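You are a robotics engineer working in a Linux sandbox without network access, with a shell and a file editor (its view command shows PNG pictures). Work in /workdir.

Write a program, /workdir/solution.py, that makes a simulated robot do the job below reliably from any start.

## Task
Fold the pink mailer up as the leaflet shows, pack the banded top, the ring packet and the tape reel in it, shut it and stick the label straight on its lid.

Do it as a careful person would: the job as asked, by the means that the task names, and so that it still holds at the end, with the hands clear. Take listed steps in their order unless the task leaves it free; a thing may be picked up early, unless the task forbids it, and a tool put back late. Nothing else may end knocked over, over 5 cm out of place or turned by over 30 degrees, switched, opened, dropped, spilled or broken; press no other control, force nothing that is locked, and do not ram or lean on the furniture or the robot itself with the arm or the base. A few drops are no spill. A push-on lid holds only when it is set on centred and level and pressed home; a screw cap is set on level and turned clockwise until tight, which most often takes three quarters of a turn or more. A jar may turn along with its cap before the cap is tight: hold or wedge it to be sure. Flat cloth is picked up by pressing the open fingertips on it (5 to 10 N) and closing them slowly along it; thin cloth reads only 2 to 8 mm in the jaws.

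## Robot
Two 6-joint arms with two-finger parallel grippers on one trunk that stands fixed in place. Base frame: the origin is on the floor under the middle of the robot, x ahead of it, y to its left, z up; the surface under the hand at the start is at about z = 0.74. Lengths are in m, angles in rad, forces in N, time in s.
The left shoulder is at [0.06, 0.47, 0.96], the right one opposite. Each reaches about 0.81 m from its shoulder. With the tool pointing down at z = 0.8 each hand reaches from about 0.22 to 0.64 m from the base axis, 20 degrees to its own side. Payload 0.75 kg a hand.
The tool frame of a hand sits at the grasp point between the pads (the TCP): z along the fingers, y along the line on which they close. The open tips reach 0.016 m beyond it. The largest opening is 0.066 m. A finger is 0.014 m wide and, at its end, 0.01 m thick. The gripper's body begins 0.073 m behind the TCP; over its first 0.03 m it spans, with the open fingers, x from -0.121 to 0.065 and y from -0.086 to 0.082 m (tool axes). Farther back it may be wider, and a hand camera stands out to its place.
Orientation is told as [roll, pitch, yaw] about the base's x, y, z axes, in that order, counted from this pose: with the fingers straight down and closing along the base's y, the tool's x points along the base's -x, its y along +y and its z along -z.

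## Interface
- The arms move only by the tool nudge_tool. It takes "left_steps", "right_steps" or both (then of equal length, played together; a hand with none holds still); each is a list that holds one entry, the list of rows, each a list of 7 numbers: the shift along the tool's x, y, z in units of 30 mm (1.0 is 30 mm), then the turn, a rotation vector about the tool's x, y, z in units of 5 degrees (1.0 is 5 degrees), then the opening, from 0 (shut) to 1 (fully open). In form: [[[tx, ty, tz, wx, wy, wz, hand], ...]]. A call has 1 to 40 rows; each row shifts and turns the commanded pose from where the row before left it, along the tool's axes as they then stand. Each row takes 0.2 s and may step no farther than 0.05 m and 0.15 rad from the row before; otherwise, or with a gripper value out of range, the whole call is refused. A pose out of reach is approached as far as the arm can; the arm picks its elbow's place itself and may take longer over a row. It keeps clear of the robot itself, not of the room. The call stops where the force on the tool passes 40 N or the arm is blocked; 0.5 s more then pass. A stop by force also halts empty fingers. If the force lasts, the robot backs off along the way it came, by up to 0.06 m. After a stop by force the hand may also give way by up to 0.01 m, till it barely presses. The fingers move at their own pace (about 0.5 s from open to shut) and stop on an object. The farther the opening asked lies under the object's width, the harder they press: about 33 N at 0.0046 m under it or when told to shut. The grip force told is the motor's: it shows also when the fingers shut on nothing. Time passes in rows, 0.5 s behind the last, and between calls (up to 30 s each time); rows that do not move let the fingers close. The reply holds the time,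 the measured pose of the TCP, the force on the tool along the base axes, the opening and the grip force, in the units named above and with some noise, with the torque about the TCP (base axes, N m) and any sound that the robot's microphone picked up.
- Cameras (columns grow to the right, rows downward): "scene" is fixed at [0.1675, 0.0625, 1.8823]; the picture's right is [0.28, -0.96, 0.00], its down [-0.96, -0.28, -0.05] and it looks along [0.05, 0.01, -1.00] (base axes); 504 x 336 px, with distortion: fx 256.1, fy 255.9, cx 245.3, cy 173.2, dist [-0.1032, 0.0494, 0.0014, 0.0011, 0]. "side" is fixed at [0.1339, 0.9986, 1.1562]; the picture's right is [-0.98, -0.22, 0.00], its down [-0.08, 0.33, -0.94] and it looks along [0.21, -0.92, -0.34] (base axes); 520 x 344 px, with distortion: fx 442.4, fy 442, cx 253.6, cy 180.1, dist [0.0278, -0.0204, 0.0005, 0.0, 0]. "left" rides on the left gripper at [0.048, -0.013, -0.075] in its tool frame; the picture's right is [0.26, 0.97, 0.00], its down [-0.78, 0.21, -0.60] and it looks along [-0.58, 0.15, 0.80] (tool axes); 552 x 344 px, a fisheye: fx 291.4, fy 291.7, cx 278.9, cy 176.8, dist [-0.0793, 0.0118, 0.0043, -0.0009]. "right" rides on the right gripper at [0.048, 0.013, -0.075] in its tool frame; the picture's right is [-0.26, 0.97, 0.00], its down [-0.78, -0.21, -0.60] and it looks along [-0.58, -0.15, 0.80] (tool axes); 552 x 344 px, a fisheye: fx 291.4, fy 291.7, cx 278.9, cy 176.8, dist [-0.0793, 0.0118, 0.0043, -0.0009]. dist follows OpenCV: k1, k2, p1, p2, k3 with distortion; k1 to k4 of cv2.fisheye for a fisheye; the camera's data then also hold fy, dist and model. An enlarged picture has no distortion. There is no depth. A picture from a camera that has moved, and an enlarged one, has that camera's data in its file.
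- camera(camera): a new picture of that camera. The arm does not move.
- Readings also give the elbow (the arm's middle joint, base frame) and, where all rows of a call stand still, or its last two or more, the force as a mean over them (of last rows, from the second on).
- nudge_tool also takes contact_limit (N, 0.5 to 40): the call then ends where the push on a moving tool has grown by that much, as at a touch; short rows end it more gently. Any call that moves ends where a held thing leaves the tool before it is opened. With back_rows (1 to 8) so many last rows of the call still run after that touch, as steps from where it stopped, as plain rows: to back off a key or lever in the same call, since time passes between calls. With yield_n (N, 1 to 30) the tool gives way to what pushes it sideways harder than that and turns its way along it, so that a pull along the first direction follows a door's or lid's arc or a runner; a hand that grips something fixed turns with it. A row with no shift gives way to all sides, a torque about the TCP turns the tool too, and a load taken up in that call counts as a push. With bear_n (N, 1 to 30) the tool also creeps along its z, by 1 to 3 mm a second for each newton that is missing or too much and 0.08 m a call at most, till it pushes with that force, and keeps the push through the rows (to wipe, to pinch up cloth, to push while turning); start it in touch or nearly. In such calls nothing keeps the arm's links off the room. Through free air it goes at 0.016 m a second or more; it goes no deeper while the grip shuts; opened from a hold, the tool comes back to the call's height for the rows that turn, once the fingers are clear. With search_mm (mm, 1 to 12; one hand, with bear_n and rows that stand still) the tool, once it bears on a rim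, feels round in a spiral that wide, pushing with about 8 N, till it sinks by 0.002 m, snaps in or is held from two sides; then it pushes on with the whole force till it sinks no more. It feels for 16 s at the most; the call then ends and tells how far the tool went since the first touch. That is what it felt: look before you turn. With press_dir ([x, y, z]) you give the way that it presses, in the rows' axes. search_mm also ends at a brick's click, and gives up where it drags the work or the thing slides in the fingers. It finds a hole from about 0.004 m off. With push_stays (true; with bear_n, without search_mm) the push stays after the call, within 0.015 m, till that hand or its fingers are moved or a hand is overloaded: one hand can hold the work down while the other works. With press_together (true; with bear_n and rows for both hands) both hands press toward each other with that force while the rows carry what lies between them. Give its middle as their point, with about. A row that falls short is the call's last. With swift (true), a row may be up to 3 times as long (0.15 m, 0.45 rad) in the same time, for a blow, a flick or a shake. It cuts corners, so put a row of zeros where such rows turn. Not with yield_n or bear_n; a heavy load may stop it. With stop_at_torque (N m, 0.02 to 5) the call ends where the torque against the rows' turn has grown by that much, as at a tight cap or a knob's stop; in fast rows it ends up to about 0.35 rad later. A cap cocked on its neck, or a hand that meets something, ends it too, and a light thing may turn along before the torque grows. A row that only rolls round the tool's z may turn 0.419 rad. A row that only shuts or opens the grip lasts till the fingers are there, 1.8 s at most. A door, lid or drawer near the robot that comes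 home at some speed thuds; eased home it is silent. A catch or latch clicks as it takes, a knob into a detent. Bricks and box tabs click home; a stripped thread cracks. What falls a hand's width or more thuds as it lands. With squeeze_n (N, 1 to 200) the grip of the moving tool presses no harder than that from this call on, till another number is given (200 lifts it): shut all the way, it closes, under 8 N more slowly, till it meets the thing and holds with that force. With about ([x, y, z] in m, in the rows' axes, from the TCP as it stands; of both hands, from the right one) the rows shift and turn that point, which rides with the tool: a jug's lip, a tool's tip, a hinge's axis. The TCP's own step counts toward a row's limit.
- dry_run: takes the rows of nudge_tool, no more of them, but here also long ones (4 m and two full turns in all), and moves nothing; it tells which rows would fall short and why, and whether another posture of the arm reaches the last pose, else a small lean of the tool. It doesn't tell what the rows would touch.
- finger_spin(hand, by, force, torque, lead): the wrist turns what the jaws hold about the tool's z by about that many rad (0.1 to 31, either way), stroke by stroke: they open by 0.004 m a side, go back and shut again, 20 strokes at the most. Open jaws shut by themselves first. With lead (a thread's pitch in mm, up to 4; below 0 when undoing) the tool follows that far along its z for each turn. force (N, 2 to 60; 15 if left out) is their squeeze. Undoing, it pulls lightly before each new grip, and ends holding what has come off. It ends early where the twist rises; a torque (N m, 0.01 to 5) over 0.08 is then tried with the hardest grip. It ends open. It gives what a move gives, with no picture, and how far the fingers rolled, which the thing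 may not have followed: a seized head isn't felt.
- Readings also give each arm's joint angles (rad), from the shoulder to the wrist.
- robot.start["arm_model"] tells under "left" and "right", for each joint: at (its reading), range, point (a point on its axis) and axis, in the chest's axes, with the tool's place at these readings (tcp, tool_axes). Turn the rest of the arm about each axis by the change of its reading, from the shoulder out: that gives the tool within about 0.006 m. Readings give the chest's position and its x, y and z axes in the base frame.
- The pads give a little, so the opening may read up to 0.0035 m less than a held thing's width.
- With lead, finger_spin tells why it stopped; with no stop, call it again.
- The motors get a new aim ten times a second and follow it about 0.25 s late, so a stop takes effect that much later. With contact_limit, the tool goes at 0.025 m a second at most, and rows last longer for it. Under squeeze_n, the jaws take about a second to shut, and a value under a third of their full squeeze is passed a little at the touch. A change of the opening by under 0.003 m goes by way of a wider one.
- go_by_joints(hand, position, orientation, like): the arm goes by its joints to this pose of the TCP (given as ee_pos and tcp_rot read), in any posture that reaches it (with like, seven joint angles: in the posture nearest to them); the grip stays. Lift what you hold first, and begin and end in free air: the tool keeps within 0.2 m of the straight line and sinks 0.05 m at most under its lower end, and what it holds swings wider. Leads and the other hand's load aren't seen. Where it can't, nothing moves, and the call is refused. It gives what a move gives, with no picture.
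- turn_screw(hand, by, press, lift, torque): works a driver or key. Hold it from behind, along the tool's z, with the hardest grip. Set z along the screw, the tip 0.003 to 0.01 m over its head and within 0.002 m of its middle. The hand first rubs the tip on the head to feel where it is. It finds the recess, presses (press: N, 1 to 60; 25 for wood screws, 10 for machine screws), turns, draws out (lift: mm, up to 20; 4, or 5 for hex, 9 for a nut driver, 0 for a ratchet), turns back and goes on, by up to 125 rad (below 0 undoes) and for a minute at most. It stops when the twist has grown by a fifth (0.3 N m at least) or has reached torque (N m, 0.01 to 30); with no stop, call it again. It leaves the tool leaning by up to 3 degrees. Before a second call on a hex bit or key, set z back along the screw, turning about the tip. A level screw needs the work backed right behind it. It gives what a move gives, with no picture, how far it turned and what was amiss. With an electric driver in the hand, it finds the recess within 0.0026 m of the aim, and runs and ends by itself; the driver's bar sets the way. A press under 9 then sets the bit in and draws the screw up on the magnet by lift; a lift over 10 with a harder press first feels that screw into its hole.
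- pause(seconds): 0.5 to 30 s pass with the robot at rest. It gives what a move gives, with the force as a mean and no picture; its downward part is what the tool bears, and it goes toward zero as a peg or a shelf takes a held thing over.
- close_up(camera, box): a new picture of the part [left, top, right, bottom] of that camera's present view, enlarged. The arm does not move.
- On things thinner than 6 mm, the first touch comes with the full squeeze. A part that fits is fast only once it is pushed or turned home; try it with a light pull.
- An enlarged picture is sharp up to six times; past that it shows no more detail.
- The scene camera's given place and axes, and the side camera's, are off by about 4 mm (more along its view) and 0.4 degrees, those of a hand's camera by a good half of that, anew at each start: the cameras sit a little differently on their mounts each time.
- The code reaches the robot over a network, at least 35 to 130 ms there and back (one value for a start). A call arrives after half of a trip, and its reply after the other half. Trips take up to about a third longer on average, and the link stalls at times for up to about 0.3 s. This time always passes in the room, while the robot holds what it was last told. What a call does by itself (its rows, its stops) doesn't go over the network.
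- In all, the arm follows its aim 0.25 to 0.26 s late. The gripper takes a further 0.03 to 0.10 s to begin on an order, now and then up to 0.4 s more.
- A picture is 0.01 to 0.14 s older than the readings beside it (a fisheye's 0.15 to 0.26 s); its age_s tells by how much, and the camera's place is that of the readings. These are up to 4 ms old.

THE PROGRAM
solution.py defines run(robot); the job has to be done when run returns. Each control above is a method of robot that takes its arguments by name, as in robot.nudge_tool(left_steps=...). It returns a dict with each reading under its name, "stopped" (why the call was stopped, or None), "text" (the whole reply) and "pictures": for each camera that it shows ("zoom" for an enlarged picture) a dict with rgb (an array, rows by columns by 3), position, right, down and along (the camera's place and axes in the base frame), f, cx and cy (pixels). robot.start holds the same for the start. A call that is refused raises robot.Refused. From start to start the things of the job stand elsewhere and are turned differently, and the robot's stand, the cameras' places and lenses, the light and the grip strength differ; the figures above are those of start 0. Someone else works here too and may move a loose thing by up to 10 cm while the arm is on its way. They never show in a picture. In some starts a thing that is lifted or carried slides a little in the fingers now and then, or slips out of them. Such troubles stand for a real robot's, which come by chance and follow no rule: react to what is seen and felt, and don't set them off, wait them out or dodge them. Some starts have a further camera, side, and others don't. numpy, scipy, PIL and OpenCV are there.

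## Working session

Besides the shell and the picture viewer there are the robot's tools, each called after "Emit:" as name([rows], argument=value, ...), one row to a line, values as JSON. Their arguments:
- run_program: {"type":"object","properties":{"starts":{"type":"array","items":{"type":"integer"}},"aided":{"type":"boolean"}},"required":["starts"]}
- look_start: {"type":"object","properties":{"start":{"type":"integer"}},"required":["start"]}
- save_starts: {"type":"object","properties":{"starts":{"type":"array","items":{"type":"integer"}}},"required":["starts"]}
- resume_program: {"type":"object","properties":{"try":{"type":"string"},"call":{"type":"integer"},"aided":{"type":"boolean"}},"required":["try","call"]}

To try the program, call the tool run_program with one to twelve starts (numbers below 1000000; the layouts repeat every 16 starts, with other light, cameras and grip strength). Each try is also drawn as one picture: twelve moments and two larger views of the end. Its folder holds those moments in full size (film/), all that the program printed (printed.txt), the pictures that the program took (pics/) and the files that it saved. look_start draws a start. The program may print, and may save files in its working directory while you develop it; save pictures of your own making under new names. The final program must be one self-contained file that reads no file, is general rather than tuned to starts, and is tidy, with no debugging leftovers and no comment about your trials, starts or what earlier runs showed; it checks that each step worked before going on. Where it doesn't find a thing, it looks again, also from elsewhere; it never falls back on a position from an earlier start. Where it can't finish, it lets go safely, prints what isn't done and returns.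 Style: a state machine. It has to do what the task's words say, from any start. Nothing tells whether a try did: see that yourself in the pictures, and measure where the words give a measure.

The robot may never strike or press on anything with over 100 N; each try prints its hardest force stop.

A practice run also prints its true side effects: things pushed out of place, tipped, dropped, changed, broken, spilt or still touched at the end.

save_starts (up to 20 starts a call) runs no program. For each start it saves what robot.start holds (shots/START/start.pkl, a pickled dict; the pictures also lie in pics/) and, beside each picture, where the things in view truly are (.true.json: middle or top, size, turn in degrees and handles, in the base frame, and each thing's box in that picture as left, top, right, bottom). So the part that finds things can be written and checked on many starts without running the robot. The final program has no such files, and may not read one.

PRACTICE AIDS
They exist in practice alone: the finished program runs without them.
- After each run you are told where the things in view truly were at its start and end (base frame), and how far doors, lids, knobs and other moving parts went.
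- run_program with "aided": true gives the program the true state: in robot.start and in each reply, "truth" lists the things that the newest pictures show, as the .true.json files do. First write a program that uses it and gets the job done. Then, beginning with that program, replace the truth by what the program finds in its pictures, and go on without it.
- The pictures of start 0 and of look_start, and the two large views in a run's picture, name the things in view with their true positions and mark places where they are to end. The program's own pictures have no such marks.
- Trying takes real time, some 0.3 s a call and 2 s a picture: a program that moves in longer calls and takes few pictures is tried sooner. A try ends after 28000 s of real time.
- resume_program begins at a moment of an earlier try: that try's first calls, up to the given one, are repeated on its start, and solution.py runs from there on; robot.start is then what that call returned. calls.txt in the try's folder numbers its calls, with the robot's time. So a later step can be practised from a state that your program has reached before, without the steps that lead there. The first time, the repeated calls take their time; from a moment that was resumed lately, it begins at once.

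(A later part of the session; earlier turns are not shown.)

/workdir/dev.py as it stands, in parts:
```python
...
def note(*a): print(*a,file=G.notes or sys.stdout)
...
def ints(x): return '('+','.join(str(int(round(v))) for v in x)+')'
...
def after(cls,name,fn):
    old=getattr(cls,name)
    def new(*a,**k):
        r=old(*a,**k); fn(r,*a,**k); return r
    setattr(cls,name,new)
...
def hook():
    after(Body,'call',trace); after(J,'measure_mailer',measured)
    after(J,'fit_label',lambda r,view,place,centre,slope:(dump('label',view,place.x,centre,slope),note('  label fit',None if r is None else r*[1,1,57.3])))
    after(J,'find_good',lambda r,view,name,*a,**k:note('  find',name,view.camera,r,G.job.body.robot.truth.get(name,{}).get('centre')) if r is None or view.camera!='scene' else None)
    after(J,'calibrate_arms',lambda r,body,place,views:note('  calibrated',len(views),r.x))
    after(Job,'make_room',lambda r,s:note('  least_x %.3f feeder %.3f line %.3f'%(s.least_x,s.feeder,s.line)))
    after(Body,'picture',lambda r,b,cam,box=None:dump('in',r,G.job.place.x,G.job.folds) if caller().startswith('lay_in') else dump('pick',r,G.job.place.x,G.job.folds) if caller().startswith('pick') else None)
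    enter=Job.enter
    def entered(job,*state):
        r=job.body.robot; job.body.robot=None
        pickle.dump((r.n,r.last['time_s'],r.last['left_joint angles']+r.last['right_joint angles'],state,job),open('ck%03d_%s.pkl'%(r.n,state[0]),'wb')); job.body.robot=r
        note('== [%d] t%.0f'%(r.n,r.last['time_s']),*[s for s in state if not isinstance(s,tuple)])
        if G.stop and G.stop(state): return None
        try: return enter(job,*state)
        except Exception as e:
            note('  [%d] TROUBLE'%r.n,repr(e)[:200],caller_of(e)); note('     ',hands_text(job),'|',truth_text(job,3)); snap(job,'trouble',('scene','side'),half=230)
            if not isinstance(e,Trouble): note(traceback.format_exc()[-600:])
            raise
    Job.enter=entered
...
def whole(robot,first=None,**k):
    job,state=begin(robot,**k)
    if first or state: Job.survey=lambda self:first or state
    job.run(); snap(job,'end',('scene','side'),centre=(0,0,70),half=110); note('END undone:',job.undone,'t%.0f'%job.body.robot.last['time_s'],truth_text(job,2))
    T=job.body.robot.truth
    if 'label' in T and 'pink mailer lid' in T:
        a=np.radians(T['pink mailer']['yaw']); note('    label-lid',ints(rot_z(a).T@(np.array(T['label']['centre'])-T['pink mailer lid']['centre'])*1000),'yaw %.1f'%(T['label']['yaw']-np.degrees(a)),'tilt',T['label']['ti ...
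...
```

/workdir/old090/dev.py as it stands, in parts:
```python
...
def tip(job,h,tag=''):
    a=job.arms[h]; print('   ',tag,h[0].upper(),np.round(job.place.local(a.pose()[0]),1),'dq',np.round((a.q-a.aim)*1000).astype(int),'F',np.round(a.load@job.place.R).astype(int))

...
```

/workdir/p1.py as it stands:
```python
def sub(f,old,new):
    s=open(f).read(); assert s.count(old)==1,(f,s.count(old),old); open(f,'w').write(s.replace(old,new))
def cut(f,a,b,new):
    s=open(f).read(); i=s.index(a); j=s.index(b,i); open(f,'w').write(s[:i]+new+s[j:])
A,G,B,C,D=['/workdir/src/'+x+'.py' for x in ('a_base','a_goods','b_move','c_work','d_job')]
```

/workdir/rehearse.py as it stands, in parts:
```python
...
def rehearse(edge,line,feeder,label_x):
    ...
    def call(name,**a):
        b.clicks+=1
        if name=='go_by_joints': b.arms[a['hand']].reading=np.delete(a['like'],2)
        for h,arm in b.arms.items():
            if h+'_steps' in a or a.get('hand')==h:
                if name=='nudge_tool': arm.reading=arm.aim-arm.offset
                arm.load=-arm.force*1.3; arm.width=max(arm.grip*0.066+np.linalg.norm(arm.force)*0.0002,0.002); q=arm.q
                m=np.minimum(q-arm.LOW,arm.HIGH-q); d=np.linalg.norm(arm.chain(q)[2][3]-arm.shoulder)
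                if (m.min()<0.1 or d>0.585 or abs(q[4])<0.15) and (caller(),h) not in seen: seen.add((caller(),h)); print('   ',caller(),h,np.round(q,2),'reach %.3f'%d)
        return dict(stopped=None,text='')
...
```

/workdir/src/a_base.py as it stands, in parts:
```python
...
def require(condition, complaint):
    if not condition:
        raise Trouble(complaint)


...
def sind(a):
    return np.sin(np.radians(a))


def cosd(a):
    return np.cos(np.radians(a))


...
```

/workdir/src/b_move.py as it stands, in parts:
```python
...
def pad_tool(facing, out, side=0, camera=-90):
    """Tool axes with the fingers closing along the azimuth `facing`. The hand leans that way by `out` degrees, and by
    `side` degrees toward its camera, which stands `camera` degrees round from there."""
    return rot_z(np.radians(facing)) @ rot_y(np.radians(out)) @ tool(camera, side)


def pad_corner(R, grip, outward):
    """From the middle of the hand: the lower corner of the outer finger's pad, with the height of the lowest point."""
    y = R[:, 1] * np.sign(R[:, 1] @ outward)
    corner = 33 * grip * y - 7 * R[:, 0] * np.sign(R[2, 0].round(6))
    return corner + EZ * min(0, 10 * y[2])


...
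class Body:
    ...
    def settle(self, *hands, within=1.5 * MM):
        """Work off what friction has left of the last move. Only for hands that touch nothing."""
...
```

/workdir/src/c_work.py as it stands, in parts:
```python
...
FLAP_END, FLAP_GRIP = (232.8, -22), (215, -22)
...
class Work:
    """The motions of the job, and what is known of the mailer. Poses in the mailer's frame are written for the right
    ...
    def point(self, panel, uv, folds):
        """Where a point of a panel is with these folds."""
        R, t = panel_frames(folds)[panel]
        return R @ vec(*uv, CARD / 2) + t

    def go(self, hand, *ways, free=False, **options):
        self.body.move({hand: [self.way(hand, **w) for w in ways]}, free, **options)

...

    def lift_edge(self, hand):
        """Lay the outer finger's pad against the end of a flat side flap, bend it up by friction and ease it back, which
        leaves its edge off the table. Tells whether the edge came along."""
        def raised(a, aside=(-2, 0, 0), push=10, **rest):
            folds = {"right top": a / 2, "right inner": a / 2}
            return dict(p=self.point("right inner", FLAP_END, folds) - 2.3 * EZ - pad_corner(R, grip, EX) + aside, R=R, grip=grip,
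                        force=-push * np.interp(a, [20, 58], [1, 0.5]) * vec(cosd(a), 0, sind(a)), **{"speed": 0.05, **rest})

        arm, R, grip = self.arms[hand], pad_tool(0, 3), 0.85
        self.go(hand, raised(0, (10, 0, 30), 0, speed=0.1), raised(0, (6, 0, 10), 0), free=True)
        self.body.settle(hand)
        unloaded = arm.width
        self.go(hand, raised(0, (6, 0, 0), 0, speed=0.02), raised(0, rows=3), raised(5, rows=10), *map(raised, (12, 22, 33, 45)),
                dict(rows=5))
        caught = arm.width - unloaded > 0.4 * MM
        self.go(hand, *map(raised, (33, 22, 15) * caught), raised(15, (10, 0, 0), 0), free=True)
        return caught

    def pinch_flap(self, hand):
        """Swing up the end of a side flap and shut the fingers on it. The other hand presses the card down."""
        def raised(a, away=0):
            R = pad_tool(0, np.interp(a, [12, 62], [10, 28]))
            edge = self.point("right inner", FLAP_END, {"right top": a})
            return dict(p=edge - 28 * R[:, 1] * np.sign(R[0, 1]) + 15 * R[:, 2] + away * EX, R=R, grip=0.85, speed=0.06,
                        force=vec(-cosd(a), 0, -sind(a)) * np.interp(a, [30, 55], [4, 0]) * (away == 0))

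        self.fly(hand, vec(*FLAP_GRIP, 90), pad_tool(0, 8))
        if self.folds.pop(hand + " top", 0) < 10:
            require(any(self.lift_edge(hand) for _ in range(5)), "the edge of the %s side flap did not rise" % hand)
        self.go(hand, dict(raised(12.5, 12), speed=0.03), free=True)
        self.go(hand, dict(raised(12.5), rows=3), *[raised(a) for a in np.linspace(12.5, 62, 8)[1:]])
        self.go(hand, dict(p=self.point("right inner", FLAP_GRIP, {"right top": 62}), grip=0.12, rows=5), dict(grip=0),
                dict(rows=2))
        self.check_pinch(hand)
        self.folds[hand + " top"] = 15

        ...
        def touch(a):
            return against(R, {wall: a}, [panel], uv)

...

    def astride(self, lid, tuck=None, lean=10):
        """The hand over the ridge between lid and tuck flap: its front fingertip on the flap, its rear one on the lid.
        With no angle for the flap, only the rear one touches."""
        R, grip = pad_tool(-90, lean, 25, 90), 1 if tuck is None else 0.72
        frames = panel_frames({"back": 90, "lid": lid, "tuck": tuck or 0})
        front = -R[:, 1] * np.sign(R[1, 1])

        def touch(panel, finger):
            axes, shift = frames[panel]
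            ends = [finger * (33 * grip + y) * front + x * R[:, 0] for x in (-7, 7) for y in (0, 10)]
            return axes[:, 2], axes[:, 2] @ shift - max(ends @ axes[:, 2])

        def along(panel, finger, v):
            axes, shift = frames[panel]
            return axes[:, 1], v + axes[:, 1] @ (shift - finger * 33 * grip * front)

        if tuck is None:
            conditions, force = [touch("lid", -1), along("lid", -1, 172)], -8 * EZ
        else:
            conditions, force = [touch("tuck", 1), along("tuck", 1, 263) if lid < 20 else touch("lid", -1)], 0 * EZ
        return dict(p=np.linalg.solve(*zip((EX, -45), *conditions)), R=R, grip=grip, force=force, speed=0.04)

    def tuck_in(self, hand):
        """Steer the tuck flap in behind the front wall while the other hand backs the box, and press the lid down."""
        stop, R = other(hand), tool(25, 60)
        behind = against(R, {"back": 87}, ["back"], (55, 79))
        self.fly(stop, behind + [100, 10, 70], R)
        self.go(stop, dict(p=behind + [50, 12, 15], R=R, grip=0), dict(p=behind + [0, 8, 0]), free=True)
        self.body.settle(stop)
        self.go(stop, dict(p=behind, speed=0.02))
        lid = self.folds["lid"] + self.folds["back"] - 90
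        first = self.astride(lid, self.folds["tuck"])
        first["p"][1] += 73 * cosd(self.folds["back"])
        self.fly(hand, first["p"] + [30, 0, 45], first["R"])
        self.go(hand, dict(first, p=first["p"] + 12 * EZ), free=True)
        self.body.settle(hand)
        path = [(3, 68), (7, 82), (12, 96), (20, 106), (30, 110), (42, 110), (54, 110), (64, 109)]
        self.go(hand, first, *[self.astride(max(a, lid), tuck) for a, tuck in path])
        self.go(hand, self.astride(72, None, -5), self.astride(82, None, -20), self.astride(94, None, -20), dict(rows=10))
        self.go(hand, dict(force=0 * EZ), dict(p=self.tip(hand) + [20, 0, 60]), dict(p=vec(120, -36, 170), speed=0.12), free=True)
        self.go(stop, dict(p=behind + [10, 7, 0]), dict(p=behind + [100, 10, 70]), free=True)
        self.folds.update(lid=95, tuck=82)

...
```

```bash
cd /workdir; rm -f runs/09[7-9]_*/ck*.pkl runs/100_*/ck*.pkl; cat > /tmp/e.py <<'EOF'
from p1 import *
cut(C,"    def lift_edge(self, hand):","    def pinch_flap",'''    def lift_edge(self, hand, low):
        """Lay the outer finger's pad against the end of a flat side flap, aiming `low` mm under the table's top, bend the
        flap up by friction and ease it back, which leaves its edge off the table. Tells whether the edge came along."""
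        def raised(a, aside=(-2, 0, 0), push=10, **rest):
            edge = self.point("right inner", FLAP_END, {"right top": a / 2, "right inner": a / 2}) - (CARD / 2 + low) * EZ
            return dict(p=edge - pad_corner(R, grip, EX) + aside, R=R, grip=grip,
                        force=-push * np.interp(a, [20, 58], [1, 0.5]) * vec(cosd(a), 0, sind(a)), **{"speed": 0.05, **rest})

        arm, R, grip = self.arms[hand], pad_tool(0, 3), 0.85
        self.go(hand, raised(0, (10, 0, 30), 0, speed=0.1), raised(0, (6, 0, 10), 0), free=True)
        self.body.settle(hand)
        unloaded = arm.width
        self.go(hand, raised(0, (6, 0, 0), 0, speed=0.02), raised(0, rows=3), raised(6, rows=12), *map(raised, (12, 22, 33, 45)),
                dict(rows=5))
        caught = arm.width - unloaded > 0.4 * MM
        self.go(hand, *map(raised, (33, 22, 15) * caught), raised(15, (10, 0, 0), 0), free=True)
        return caught

''')
sub(C,'''require(any(self.lift_edge(hand) for _ in range(5)), "the edge of the %s side flap did not rise" % hand)''','''require(any(self.lift_edge(hand, low) for low in (1.2, 2.5, 2.5, 4, 4)), "the %s side flap did not rise" % hand)''')
sub('/workdir/dev.py',"    after(Job,'make_room',","    after(Work,'lift_edge',lambda r,s,hand,low:note('  edge',hand,low,r) if not r else None)\n    after(Job,'make_room',")
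EOF
PYTHONPATH=/workdir python /tmp/e.py; cat > solution.py <<'EOF'
import sys; sys.path.insert(0,'/workdir')
from dev import whole
def run(robot): whole(robot)
EOF
sed -i 's/arm.width=max(arm.grip\*0.066+np.linalg.norm(arm.force)\*0.0002,0.002)/arm.width=max(arm.grip*0.066+np.linalg.norm(arm.force)*0.0002,0.002)/' rehearse.py; python rehearse.py
echo; for d in runs/096_start{48,54,56}; do echo "## $d"; grep -A1 TROUBLE $d/notes.txt | cut -c1-200 | head -24; done
```

```text
## runs/096_start48
  [138] TROUBLE Trouble('the back wall did not rise') lift_walls:105
      L(-125,55,6) e(0,1,0) F(-6,-5,21) w66 |  | box(-3,5,2) y0.4 t0
--
  [298] TROUBLE Trouble('the tab of the left side wall did not click') roll_side:166
      L(-79,-16,131) e(0,0,1) F(2,2,-4) w32 R(142,0,5) e(-4,2,-1) F(1,-1,18) w66 | LBE82 LFE88 LI65 LW6 LO49 LT40 RBE74 RFE81 | box(-4,5,2) y-0.0 t0
--
  [330] TROUBLE Trouble('stopped in row 25 (left hand): the force on the tool passed its limit at 48 N (the readings are from after the stop); the commanded pose is now the measured one') roll_flap:44
      L(-75,24,73) e(0,0,0) F(-4,0,8) w50 R(159,10,6) e(0,0,0) F(2,-3,1) w66 | B84 F84 LFE151 LI77 LW6 LO59 LT41 RBE74 RFE81 | box(24,44,1) y-12.5 t0
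--
  [358] TROUBLE Trouble('stopped in row 25 (left hand): the force on the tool passed its limit at 40 N (the readings are from after the stop); the commanded pose is now the measured one') roll_flap:44
      L(-89,18,75) e(0,0,0) F(3,4,3) w50 R(147,8,5) e(0,0,0) F(3,-3,5) w66 | B84 F84 LBE121 LFE122 LI77 LO61 LT40 RBE74 RFE81 | box(8,37,1) y-11.0 t0
--
  [373] TROUBLE Refusal('the left hand cannot reach a pose it needs') look_aside:166<erect_walls:142
      R(141,0,5) e(-2,0,-1) F(6,-5,20) w66 | B84 F84 RBE74 RFE81 | box(-5,4,2) y0.5 t0
--
  [384] TROUBLE Refusal('the left hand cannot reach a pose it needs') look_aside:166<erect_walls:142
      R(141,1,5) e(-1,1,-1) F(6,-5,17) w66 | B84 F84 RBE74 RFE81 | box(-5,4,1) y0.5 t0
--
  [395] TROUBLE Refusal('the left hand cannot reach a pose it needs') look_aside:166<erect_walls:142
      R(141,1,5) e(-1,1,-1) F(3,0,16) w66 | B84 F84 RBE74 RFE81 | box(-5,4,2) y0.4 t0
--
  [406] TROUBLE Refusal('the left hand cannot reach a pose it needs') look_aside:166<erect_walls:142
      R(142,1,5) e(-1,1,-1) F(5,-4,18) w66 | B84 F84 RBE74 RFE81 | box(-5,4,2) y0.4 t0
## runs/096_start54
  [136] TROUBLE Trouble('the back wall did not rise') lift_walls:105
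      L(-140,8,6) e(0,0,0) F(-5,-6,21) w66 |  | box(4,-2,2) y-0.1 t0
--
  [460] TROUBLE Trouble('the lid has sprung open') press_home:245
      L(-183,6,242) e(0,-1,0) F(1,2,3) w66 | LBE89 LFE89 LI94 LW94 LO90 LT85 Lid20 Tk74 | box(3,4,1) y-1.1 t0
--
  [486] TROUBLE Trouble('the lid has sprung open') press_home:245
      L(-184,-2,239) e(0,0,0) F(-2,-5,-1) w66 | LBE89 LFE89 LI95 LW93 LO90 LT84 Lid50 Tk43 | box(3,-1,1) y-0.5 t0
--
  [513] TROUBLE Trouble('the lid has sprung open') press_home:245
      L(-183,-4,240) e(0,1,0) F(-1,-4,0) w66 | LBE89 LFE89 LI95 LW93 LO90 LT84 Lid52 Tk40 | box(3,-1,1) y-1.1 t0
--
  [541] TROUBLE Trouble('the lid has sprung open') press_home:245
      L(-183,-3,240) e(0,1,1) F(-1,-7,-1) w66 | LBE89 LFE89 LI95 LW93 LO90 LT84 Lid53 Tk39 | box(4,0,1) y-0.9 t0
## runs/096_start56
  [126] TROUBLE Trouble('the back wall did not rise') lift_walls:105
      L(-143,8,7) e(1,0,1) F(-2,-4,18) w66 |  | box(-3,-2,2) y0.1 t0
--
  [273] TROUBLE Trouble('the tab of the left side wall did not click') roll_side:166
      L(-78,-17,129) e(1,-1,-1) F(0,0,-5) w34 R(141,1,6) e(-2,2,0) F(1,-1,18) w66 | LBE82 LFE89 LI64 LO50 LT39 RBE68 RFE87 | box(-5,-4,2) y1.2 t0
--
  [305] TROUBLE Trouble('stopped in row 25 (left hand): the force on the tool passed its limit at 40 N (the readings are from after the stop); the commanded pose is now the measured one') roll_flap:44
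      L(-72,16,73) e(0,0,0) F(5,4,-1) w52 R(160,14,6) e(0,0,0) F(1,-1,5) w66 | B85 F84 LBE135 LFE138 LI83 LO64 LT34 RBE68 RFE87 | box(20,35,2) y-8.4 t0
--
  [340] TROUBLE Trouble('the tab of the left side wall did not click') roll_side:166
      L(-78,-17,129) e(1,-1,-1) F(5,6,-3) w33 R(152,10,6) e(8,13,0) F(7,-2,25) w66 | F75 LFE92 LI72 LO19 LT46 RBE68 RFE87 | box(14,37,2) y-12.5 t0
--
  [354] TROUBLE Refusal('the left hand cannot reach a pose it needs') look_aside:166<erect_walls:142
      R(141,1,6) e(-2,0,0) F(5,-4,19) w66 | B70 F75 RBE68 RFE87 | box(-4,-3,2) y0.4 t0
--
  [365] TROUBLE Refusal('the left hand cannot reach a pose it needs') look_aside:166<erect_walls:142
      R(142,1,6) e(-1,1,0) F(4,-3,18) w66 | B70 F75 RBE68 RFE87 | box(-4,-3,2) y0.4 t0
--
  [376] TROUBLE Refusal('the left hand cannot reach a pose it needs') look_aside:166<erect_walls:142
      R(142,1,6) e(-1,1,0) F(3,-2,19) w66 | B70 F75 RBE68 RFE87 | box(-3,-2,2) y-0.4 t0
--
  [387] TROUBLE Refusal('the left hand cannot reach a pose it needs') look_aside:166<erect_walls:142
      R(142,2,6) e(-2,1,0) F(3,-4,18) w66 | B70 F75 RBE68 RFE87 | box(-3,-2,2) y-0.3 t0Traceback (most recent call last):
  File "/workdir/rehearse.py", line 32, in <module>
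    for a in ((0.18,-0.05,-0.33,0.275),(0.25,-0.05,-0.33,0.375),(0.25,0.07,-0.215,0.375),(0.18,0.07,-0.215,0.275),(0.2,0.0,-0.378,0.325)): rehearse(*a)
                                                                                                                                           ~~~~~~~~^^^^
  File "/workdir/rehearse.py", line 29, in rehearse
    try: state=job.enter(*state)
               ~~~~~~~~~^^^^^^^^
  File "/workdir/src/d_job.py", line 39, in enter
    return getattr(self, name)(*arguments)
           ~~~~~~~~~~~~~~~~~~~^^^^^^^^^^^^
  File "/workdir/src/d_job.py", line 96, in lift_walls
    self.pinch_flap("left")
    ~~~~~~~~~~~~~~~^^^^^^^^
  File "/workdir/src/c_work.py", line 283, in pinch_flap
    require(any(self.lift_edge(hand, low) for low in (1.2, 2.5, 2.5, 4, 4)), "the %s side flap did not rise" % hand)
            ~~~^^^^^^^^^^^^^^^^^^^^^^^^^^^^^^^^^^^^^^^^^^^^^^^^^^^^^^^^^^^^
  File "/workdir/src/c_work.py", line 283, in <genexpr>
    require(any(self.lift_edge(hand, low) for low in (1.2, 2.5, 2.5, 4, 4)), "the %s side flap did not rise" % hand)
                ~~~~~~~~~~~~~~^^^^^^^^^^^
  File "/workdir/src/c_work.py", line 270, in lift_edge
    self.go(hand, *map(raised, (33, 22, 15) * caught), raised(15, (10, 0, 0), 0), free=True)
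                               ~~~~~~~~~~~~~^~~~~~~~
TypeError: can't multiply sequence by non-int of type 'numpy.bool'
```

```bash
cd /workdir; python - <<'EOF'
from p1 import *
sub(C,"self.go(hand, *map(raised, (33, 22, 15) * caught), raised","self.go(hand, *map(raised, (33, 22, 15) if caught else ()), raised")
EOF
python rehearse.py; sed -n '/fold_ears right/,$p' runs/096_start54/notes.txt | grep -v "look (\|find" | cut -c1-210 | head -48; awk '$1>=438 && $1<=460' runs/096_start54/trace.txt | sed 's/LBE[0-9]* //; s/LFE[0-9]* //; s/LI[0-9]* //; s/LO[0-9]* //; s/LT[0-9]* //; s/RBE[0-9]* //; s/RFE[0-9]* //; s/RI[0-9]* //; s/RO[0-9]* //; s/RT[0-9]* //' | cut -c1-200
```

```text
ok 0.18 -0.05 -0.33
ok 0.25 -0.05 -0.33
    enter_fork<tip_blank right [ 0.58  1.16  0.87 -1.88 -0.87  2.78] reach 0.572
ok 0.25 0.07 -0.215
ok 0.18 0.07 -0.215
ok 0.2 0.0 -0.378
== [207] t447 fold_ears right
== [219] t482 fold_ears left
== [239] t531 erect_walls left flap 84
  [244] ASIDE (0,0,0) 0.88 B63 F65 || B63 F66 RBE70 RFE83 | box(4,-4,1) y-0.2 t0
  [255] ASIDE (1,1,0) 0.81 B86 F82 || B85 F82 RBE70 RFE83 | box(5,-5,2) y-0.7 t0
== [255] t562 raise_side left
== [267] t588 roll_side left
  [275] roll_flap<roll_side heard: click
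== [276] t616 shift 0.03
== [287] t639 raise_side right
== [301] t670 roll_side right
  [304] STOP roll_flap<roll_side stopped in row 25 (right hand): the held thing left the tool; the commanded pose is now the measured one
  [307] roll_flap<roll_side heard: click
== [309] t691 shift 0.03
== [314] t699 erect_walls right side 79
  [322] ASIDE (3,3,0) 0.96 B82 F80 || B82 F82 LBE89 LFE89 LI95 LO90 LT85 | box(7,-3,2) y-1.0 t0
== [322] t710 shift 0.03
== [327] t718 pack 0
== [343] t748 pack 1
== [360] t781 pack 2
== [377] t813 fold_tuck
  [386] ASIDE (-1,2,0) 0.97 B82 F81 Lid0 Tk1 || B82 F82 LBE89 LFE89 LI94 LO90 LT86 | box(6,-3,2) y-0.4 t0
  [395] ASIDE (-1,1,0) 0.94 B83 F82 Lid7 Tk56 || B83 F82 LBE89 LFE89 LI94 LO90 LT86 Lid6 Tk53 | box(5,-3,2) y-0.8 t0
== [395] t855 fold_wing right
  [400] ASIDE (1,1,0) 0.96 B83 F82 Lid7 Tk55 || B83 F82 LBE89 LFE89 LI94 LO90 LT86 Lid6 Tk53 | box(4,-3,1) y-0.9 t0
  [412] ASIDE (0,0,0) 0.88 RW87 B82 F82 Lid7 Tk54 || LBE89 LFE89 LI93 LO90 LT87 Lid5 Tk52 | box(4,-1,1) y-0.4 t0
== [412] t893 fold_wing left
  [421] ASIDE (1,-1,0) 0.85 B81 F82 Lid9 Tk48 || B83 F82 Lid5 RBE89 RFE89 RI93 RW90 RO90 RT87 Tk52 | box(3,-2,2) y0.0 t0
  [436] ASIDE (1,0,0) 0.97 LW92 B83 F82 Lid4 Tk52 || B83 F82 Lid4 RBE89 RFE89 RI91 RW90 RO90 RT88 Tk52 | box(4,-2,1) y-0.1 t0
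== [436] t940 shut
  [441] ASIDE (0,0,0) 0.88 B82 F82 Lid6 Tk53 || LBE89 LFE89 LI93 LW94 LO90 LT87 Lid4 Tk52 | box(3,-2,1) y0.1 t0
  [452] MOVED banded top [0.369, 0.024, 0.751] 451 [0.348, 0.028, 0.751] -92.0 0
  [452] MOVED ring packet [0.362, 0.025, 0.768] 451 [0.342, 0.028, 0.768] 178.0 0
  [452] MOVED tape reel [0.359, 0.025, 0.784] 451 [0.339, 0.029, 0.784] -154.0 0
== [454] t978 press_home
  [460] ASIDE (-4,14,0) 0.97 B87 F86 Lid23 Tk70 || LBE89 LFE89 LI94 LW94 LO90 LT85 Lid20 Tk74 | box(17,4,1) y-0.6 t0
  [460] TROUBLE Trouble('the lid has sprung open') press_home:245
      L(-183,6,242) e(0,-1,0) F(1,2,3) w66 | LBE89 LFE89 LI94 LW94 LO90 LT85 Lid20 Tk74 | box(3,4,1) y-1.1 t0
== [466] t995 shut
  [470] ASIDE (-4,16,-1) 0.96 B86 F87 Lid24 Tk69 || LBE89 LFE89 LI94 LW94 LO90 LT85 Lid20 Tk74 | box(20,5,1) y-0.6 t0
  [477] MOVED ring packet [0.339, 0.034, 0.768] 476 [0.352, 0.033, 0.768] 170.0 0
  [477] MOVED tape reel [0.336, 0.034, 0.784] 476 [0.351, 0.033, 0.784] -160.0 0
== [480] t1026 press_home
  [486] ASIDE (0,0,0) 0.93 B91 F82 Lid50 Tk46 || LBE89 LFE89 LI95 LW93 LO90 LT84 Lid50 Tk43 | box(3,-1,1) y-0.6 t0
  [486] TROUBLE Trouble('the lid has sprung open') press_home:245
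      L(-184,-2,239) e(0,0,0) F(-2,-5,-1) w66 | LBE89 LFE89 LI95 LW93 LO90 LT84 Lid50 Tk43 | box(3,-1,1) y-0.5 t0
== [492] t1043 shut
  [496] ASIDE (1,-2,0) 0.96 B91 F82 Lid50 Tk47 || LBE89 LFE89 LI95 LW93 LO90 LT84 Lid50 Tk43 | box(1,-2,1) y-0.5 t0
439 t946 >look_aside<shut: L(-184,-2,239) e(208,52,-47) F(-3,-5,-1) w36 | LW94 Lid4 Tk52 | box(3,-2,1) y-0.2 t0 top(4,12,11) y-89 t0 packet(4,5,28) y-179 t0 reel(2,2,44) y-151 t0 label(404,-46,75) y-9
440 t947 look_aside<shut: L(-184,-2,238) e(0,0,-1) F(-3,-4,0) w66 | LW94 Lid4 Tk52 | box(3,-2,1) y-0.2 t0 top(4,12,11) y-89 t0 packet(4,5,28) y-179 t0 reel(2,2,44) y-151 t0 label(404,-46,75) y-90 t0
442 t950 >park<shut:  | LW94 RW90 Tk52 | box(3,-2,1) y-0.2 t0 
443 t952 >tuck_in<shut: R(156,73,107) e(-291,142,-183) F(3,-7,3) w66 | B83 F82 Lid4 RW90 Tk52 | box(3,-2,1) y-0.2 t0 
444 t955 tuck_in<shut: R(54,71,31) e(-1,0,0) F(4,-8,4) w0 | B83 F82 Lid4 RW90 | box(3,-2,1) y-0.2 t0 
445 t956 tuck_in<shut: R(55,64,32) e(0,2,1) F(-6,11,-8) w0 | B83 F82 Lid4 RW90 | box(3,-3,1) y-1.2 t0 
446 t958 >tuck_in<shut: R(55,64,32) e(0,1,2) F(-6,11,-8) w0 | B83 F82 Lid4 RW90 Tk52 | box(3,-3,1) y-1.2 t0 
447 t960 tuck_in<shut: L(45,61,224) e(0,1,1) F(-9,-7,-1) w48 R(55,64,33) e(0,1,2) F(-5,10,-6) w0 | B83 F82 Lid4 RW90 Tk52 | box(3,-3,1) y-1.2 t0 
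448 t960 tuck_in<shut: L(45,60,219) e(0,0,-4) F(3,3,0) w48 R(55,64,33) e(0,1,2) F(-5,10,-7) w0 | B83 F82 Lid4 RW90 Tk52 | box(3,-3,1) y-1.2 t0 
449 t961 tuck_in<shut: L(46,60,225) e(1,0,1) F(0,0,-4) w48 R(55,64,33) e(0,1,2) F(-4,8,-6) w0 | B83 F82 Lid4 RW90 Tk52 | box(3,-3,1) y-1.2 t0 
450 t962 tuck_in<shut: L(45,59,225) e(0,0,2) F(-4,-3,-5) w48 R(55,64,34) e(0,1,3) F(-4,9,-6) w0 | B83 F82 Lid4 RW90 Tk52 | box(3,-3,1) y-1.2 t0 
451 t968 tuck_in<shut: L(46,-11,106) e(1,7,10) F(1,3,9) w48 R(54,64,34) e(-1,1,3) F(-4,7,-5) w0 | B91 F82 Lid39 RW90 Tk128 | box(3,-9,1) y-3.2 t0 
452 t972 tuck_in<shut: L(42,-20,98) e(-3,13,8) F(2,5,20) w66 R(54,65,36) e(-1,2,5) F(-4,6,-4) w0 | B91 F82 Lid34 RW90 Tk129 | box(0,-29,1) y-3.2 t0 
453 t975 tuck_in<shut: L(-120,-38,171) e(0,-2,1) F(5,7,-1) w66 R(54,64,36) e(-1,2,5) F(-3,4,-4) w0 | B91 LW94 Lid20 RW90 Tk74 | box(-6,-29,1) y-2.2 t0 
454 t978 tuck_in<shut: L(-120,-38,171) e(0,-2,1) F(6,6,-2) w66 R(155,74,102) e(0,1,2) F(-3,9,-5) w0 | LW94 Lid20 RW90 Tk74 | box(-6,-29,1) y-2.2 t0 
455 t980 >park<hands_off: R(156,74,102) e(1,1,2) F(-3,9,-5) w0 | B91 F82 Lid20 RW90 Tk74 | box(-6,-29,1) y-2.2 t0 
456 t982 >park<hands_off:  | LW94 Lid20 Tk74 | box(-6,-29,1) y-2.2 t0 
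458 t985 >look_aside<press_home: L(-183,2,243) e(197,31,-48) F(-1,1,3) w66 | LW94 Lid20 Tk74 | box(3,-1,1) y-1.1 t0 top(4,13,11) y-91 t0 packet(4,7,28) y179 t0 reel(4,4,44) y-152 t0 label(413,-9,75) y
459 t986 look_aside<press_home: L(-183,1,242) e(0,-1,0) F(1,2,3) w66 | LW94 Lid20 Tk74 | box(3,-1,1) y-1.1 t0 top(4,13,11) y-91 t0 packet(4,7,28) y179 t0 reel(4,4,44) y-152 t0 label(413,-9,75) y-90 t0
```

```bash
cd /workdir; for d in runs/08[5-9]* runs/09[0-6]*; do [ -f $d/trace.txt ] || continue; awk -v d=${d#runs/} '/tuck_in/{ if($0~/>tuck_in/ && $0!~/L\(/ && !s){s=1; n=0; match($0,/B[0-9]+ /); b=substr($0,RSTART,RLENGTH); match($0,/Lid-?[0-9]+/); l=substr($0,RSTART,RLENGTH); match($0,/Tk[0-9]+/); t=substr($0,RSTART,RLENGTH)} ; if(s&&$0~/L\([0-9]+,-[0-9]+,(8|9|10|11)[0-9]\)/&&n++<2) printf "%s %s%s %s: %s\n",d,b,l,t,$0 } !/tuck_in/{s=0}' $d/trace.txt; done | sed 's/LBE[0-9]* //; s/LFE[0-9]* //; s/LI[0-9]* //; s/LO[0-9]* //; s/LT[0-9]* //; s/RBE[0-9]* //; s/RFE[0-9]* //; s/RI[0-9]* //; s/RO[0-9]* //; s/RT[0-9]* //; s/tuck_in<[a-z_]*: //; s/ R(.*w0 |/ |/' | cut -c1-170
```

```text
094_start26 B91  Tk54: 449 t891 L(48,-19,99) e(3,0,3) F(0,1,6) w46 | B91 F82 Lid57 RW91 Tk106 | box(-2,4,1) y1.4 t0 
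094_start26 B91  Tk54: 450 t895 L(41,-27,86) e(-4,6,-4) F(-3,2,13) w65 | B91 F82 Lid92 RW91 Tk88 | box(-6,0,1) y1.4 t0 
095_start36 B83  Tk53: 447 t911 L(50,-20,103) e(5,-2,7) F(0,-1,9) w48 | B91 F83 Lid53 RW89 Tk112 | box(5,-7,1) y-0.2 t0 
095_start36 B83  Tk53: 448 t915 L(41,-27,88) e(-4,5,-3) F(-1,2,12) w66 | B91 F83 Lid92 RW89 Tk88 | box(2,-10,1) y-1.2 t0 
096_start54 B83 Lid4 Tk52: 451 t968 L(46,-11,106) e(1,7,10) F(1,3,9) w48 | B91 F82 Lid39 RW90 Tk128 | box(3,-9,1) y-3.2 t0 
096_start54 B83 Lid4 Tk52: 452 t972 L(42,-20,98) e(-3,13,8) F(2,5,20) w66 | B91 F82 Lid34 RW90 Tk129 | box(0,-29,1) y-3.2 t0 
096_start54 B91 Lid20 Tk74: 477 t1016 L(48,-21,100) e(3,-3,4) F(1,0,7) w48 | B88 F82 Lid66 RW90 Tk82 | box(3,12,1) y-9.2 t0 
096_start54 B91 Lid20 Tk74: 478 t1020 L(44,-28,92) e(-1,5,1) F(2,3,16) w65 | B91 F82 Lid86 RW90 Tk19 | box(2,12,1) y-9.2 t0 
096_start54 B91 Lid50 Tk43: 504 t1065 L(49,-23,96) e(4,-5,0) F(1,-1,5) w48 | B90 F82 Lid69 RW90 Tk77 | box(4,8,1) y-3.6 t0 
096_start54 B91 Lid50 Tk43: 505 t1069 L(42,-28,92) e(-3,4,1) F(0,1,15) w65 | B91 F82 Lid86 RW90 Tk18 | box(1,7,1) y-4.6 t0 
096_start54 B91 Lid52 Tk40: 532 t1116 L(49,-22,96) e(4,-4,0) F(1,-2,4) w48 | B91 F82 Lid72 RW90 Tk72 | box(4,6,1) y0.1 t0 
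096_start54 B91 Lid52 Tk40: 533 t1120 L(41,-28,92) e(-4,4,1) F(0,2,16) w65 | B91 F82 Lid86 RW90 Tk17 | box(2,3,1) y-0.9 t0 
```

```bash
cd /workdir; python - <<'EOF'
from p1 import *
sub(C,'''    def astride(self, lid, tuck=None, lean=10):
        """The hand over the ridge between lid and tuck flap: its front fingertip on the flap, its rear one on the lid.
        With no angle for the flap, only the rear one touches."""
        R, grip = pad_tool(-90, lean, 25, 90), 1 if tuck is None else 0.72
''','''    def astride(self, lid, tuck=None, grip=1, lean=10):
        """The hand over the ridge between lid and tuck flap: its front fingertip on the flap, its rear one on the lid.
        Wide open, only the front one touches; with no angle for the flap, only the rear one."""
        R = pad_tool(-90, lean, 25, 90)
''')
sub(C,'along("tuck", 1, 263) if lid < 20 else touch("lid", -1)]','along("tuck", 1, 263) if grip == 1 else touch("lid", -1)]')
cut(C,"        path = [(3, 68), (7, 82)","        self.go(hand, dict(force=0 * EZ), dict(p=self.tip(hand) + [20, 0, 60])",'''        rolling = [(a + share * max(0, lid - 3), tuck) for a, tuck, share in ((3, 68, 1), (7, 82, 0.9), (12, 96, 0.4), (16, 104, 0))]
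        self.go(hand, first, *[self.astride(*angles) for angles in rolling],
                *[self.astride(a, tuck, 0.72) for a, tuck in ((22, 108), (30, 110), (42, 110), (54, 110), (64, 109))])
        self.go(hand, *[self.astride(a, lean=lean) for a, lean in ((72, -5), (82, -20), (94, -20))], dict(rows=10))
''')
EOF
python rehearse.py; python - <<'EOF'
from dev import *
w=Work.__new__(Work)
for a in ((-4,53,1),(3,68,1),(7,82,1),(12,96,1),(16,104,1),(22,108,.72),(30,110,.72),(42,110,.72),(54,110,.72),(64,109,.72),(72,None,1,-5),(82,None,1,-20),(94,None,1,-20)):
    d=w.astride(*a); y=d['R'][:,1]*np.sign(d['R'][1,1]); f={'back':90,'lid':a[0],'tuck':a[1] or 90}
    print(a,'front',ints((d['p']-33*d['grip']*y)[1:]),'rear',ints((d['p']+33*d['grip']*y)[1:]),'ridge',ints(w.point('lid',(0,217.3),f)[1:]),'tip',ints(w.point('tuck',(0,283),f)[1:]))
EOF
```

```text
ok 0.18 -0.05 -0.33
ok 0.25 -0.05 -0.33
    enter_fork<tip_blank right [ 0.58  1.16  0.87 -1.88 -0.87  2.78] reach 0.572
ok 0.25 0.07 -0.215
ok 0.18 0.07 -0.215
ok 0.2 0.0 -0.378
(-4, 53, 1) front (28,208) rear (93,219) ridge (56,169) tip (6,213)
(3, 68, 1) front (4,193) rear (69,204) ridge (44,170) tip (-18,191)
(7, 82, 1) front (-8,176) rear (57,187) ridge (37,169) tip (-28,170)
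(12, 96, 1) front (-16,158) rear (49,169) ridge (29,168) tip (-33,147)
(16, 104, 1) front (-19,147) rear (46,158) ridge (23,166) tip (-34,133)
(22, 108, 0.72) front (-24,136) rear (23,145) ridge (13,163) tip (-37,120)
(30, 110, 0.72) front (-29,126) rear (17,134) ridge (1,157) tip (-41,107)
(42, 110, 0.72) front (-36,113) rear (11,121) ridge (-15,145) tip (-45,87)
(54, 110, 0.72) front (-39,101) rear (8,109) ridge (-28,130) tip (-46,67)
(64, 109, 0.72) front (-42,92) rear (5,100) ridge (-36,116) tip (-44,51)
(72, None, 1, -5) front (-63,100) rear (3,94) ridge (-41,104) tip (-62,41)
(82, None, 1, -20) front (-61,110) rear (1,88) ridge (-45,88) tip (-54,23)
(94, None, 1, -20) front (-63,102) rear (-1,79) ridge (-46,68) tip (-41,2)
```

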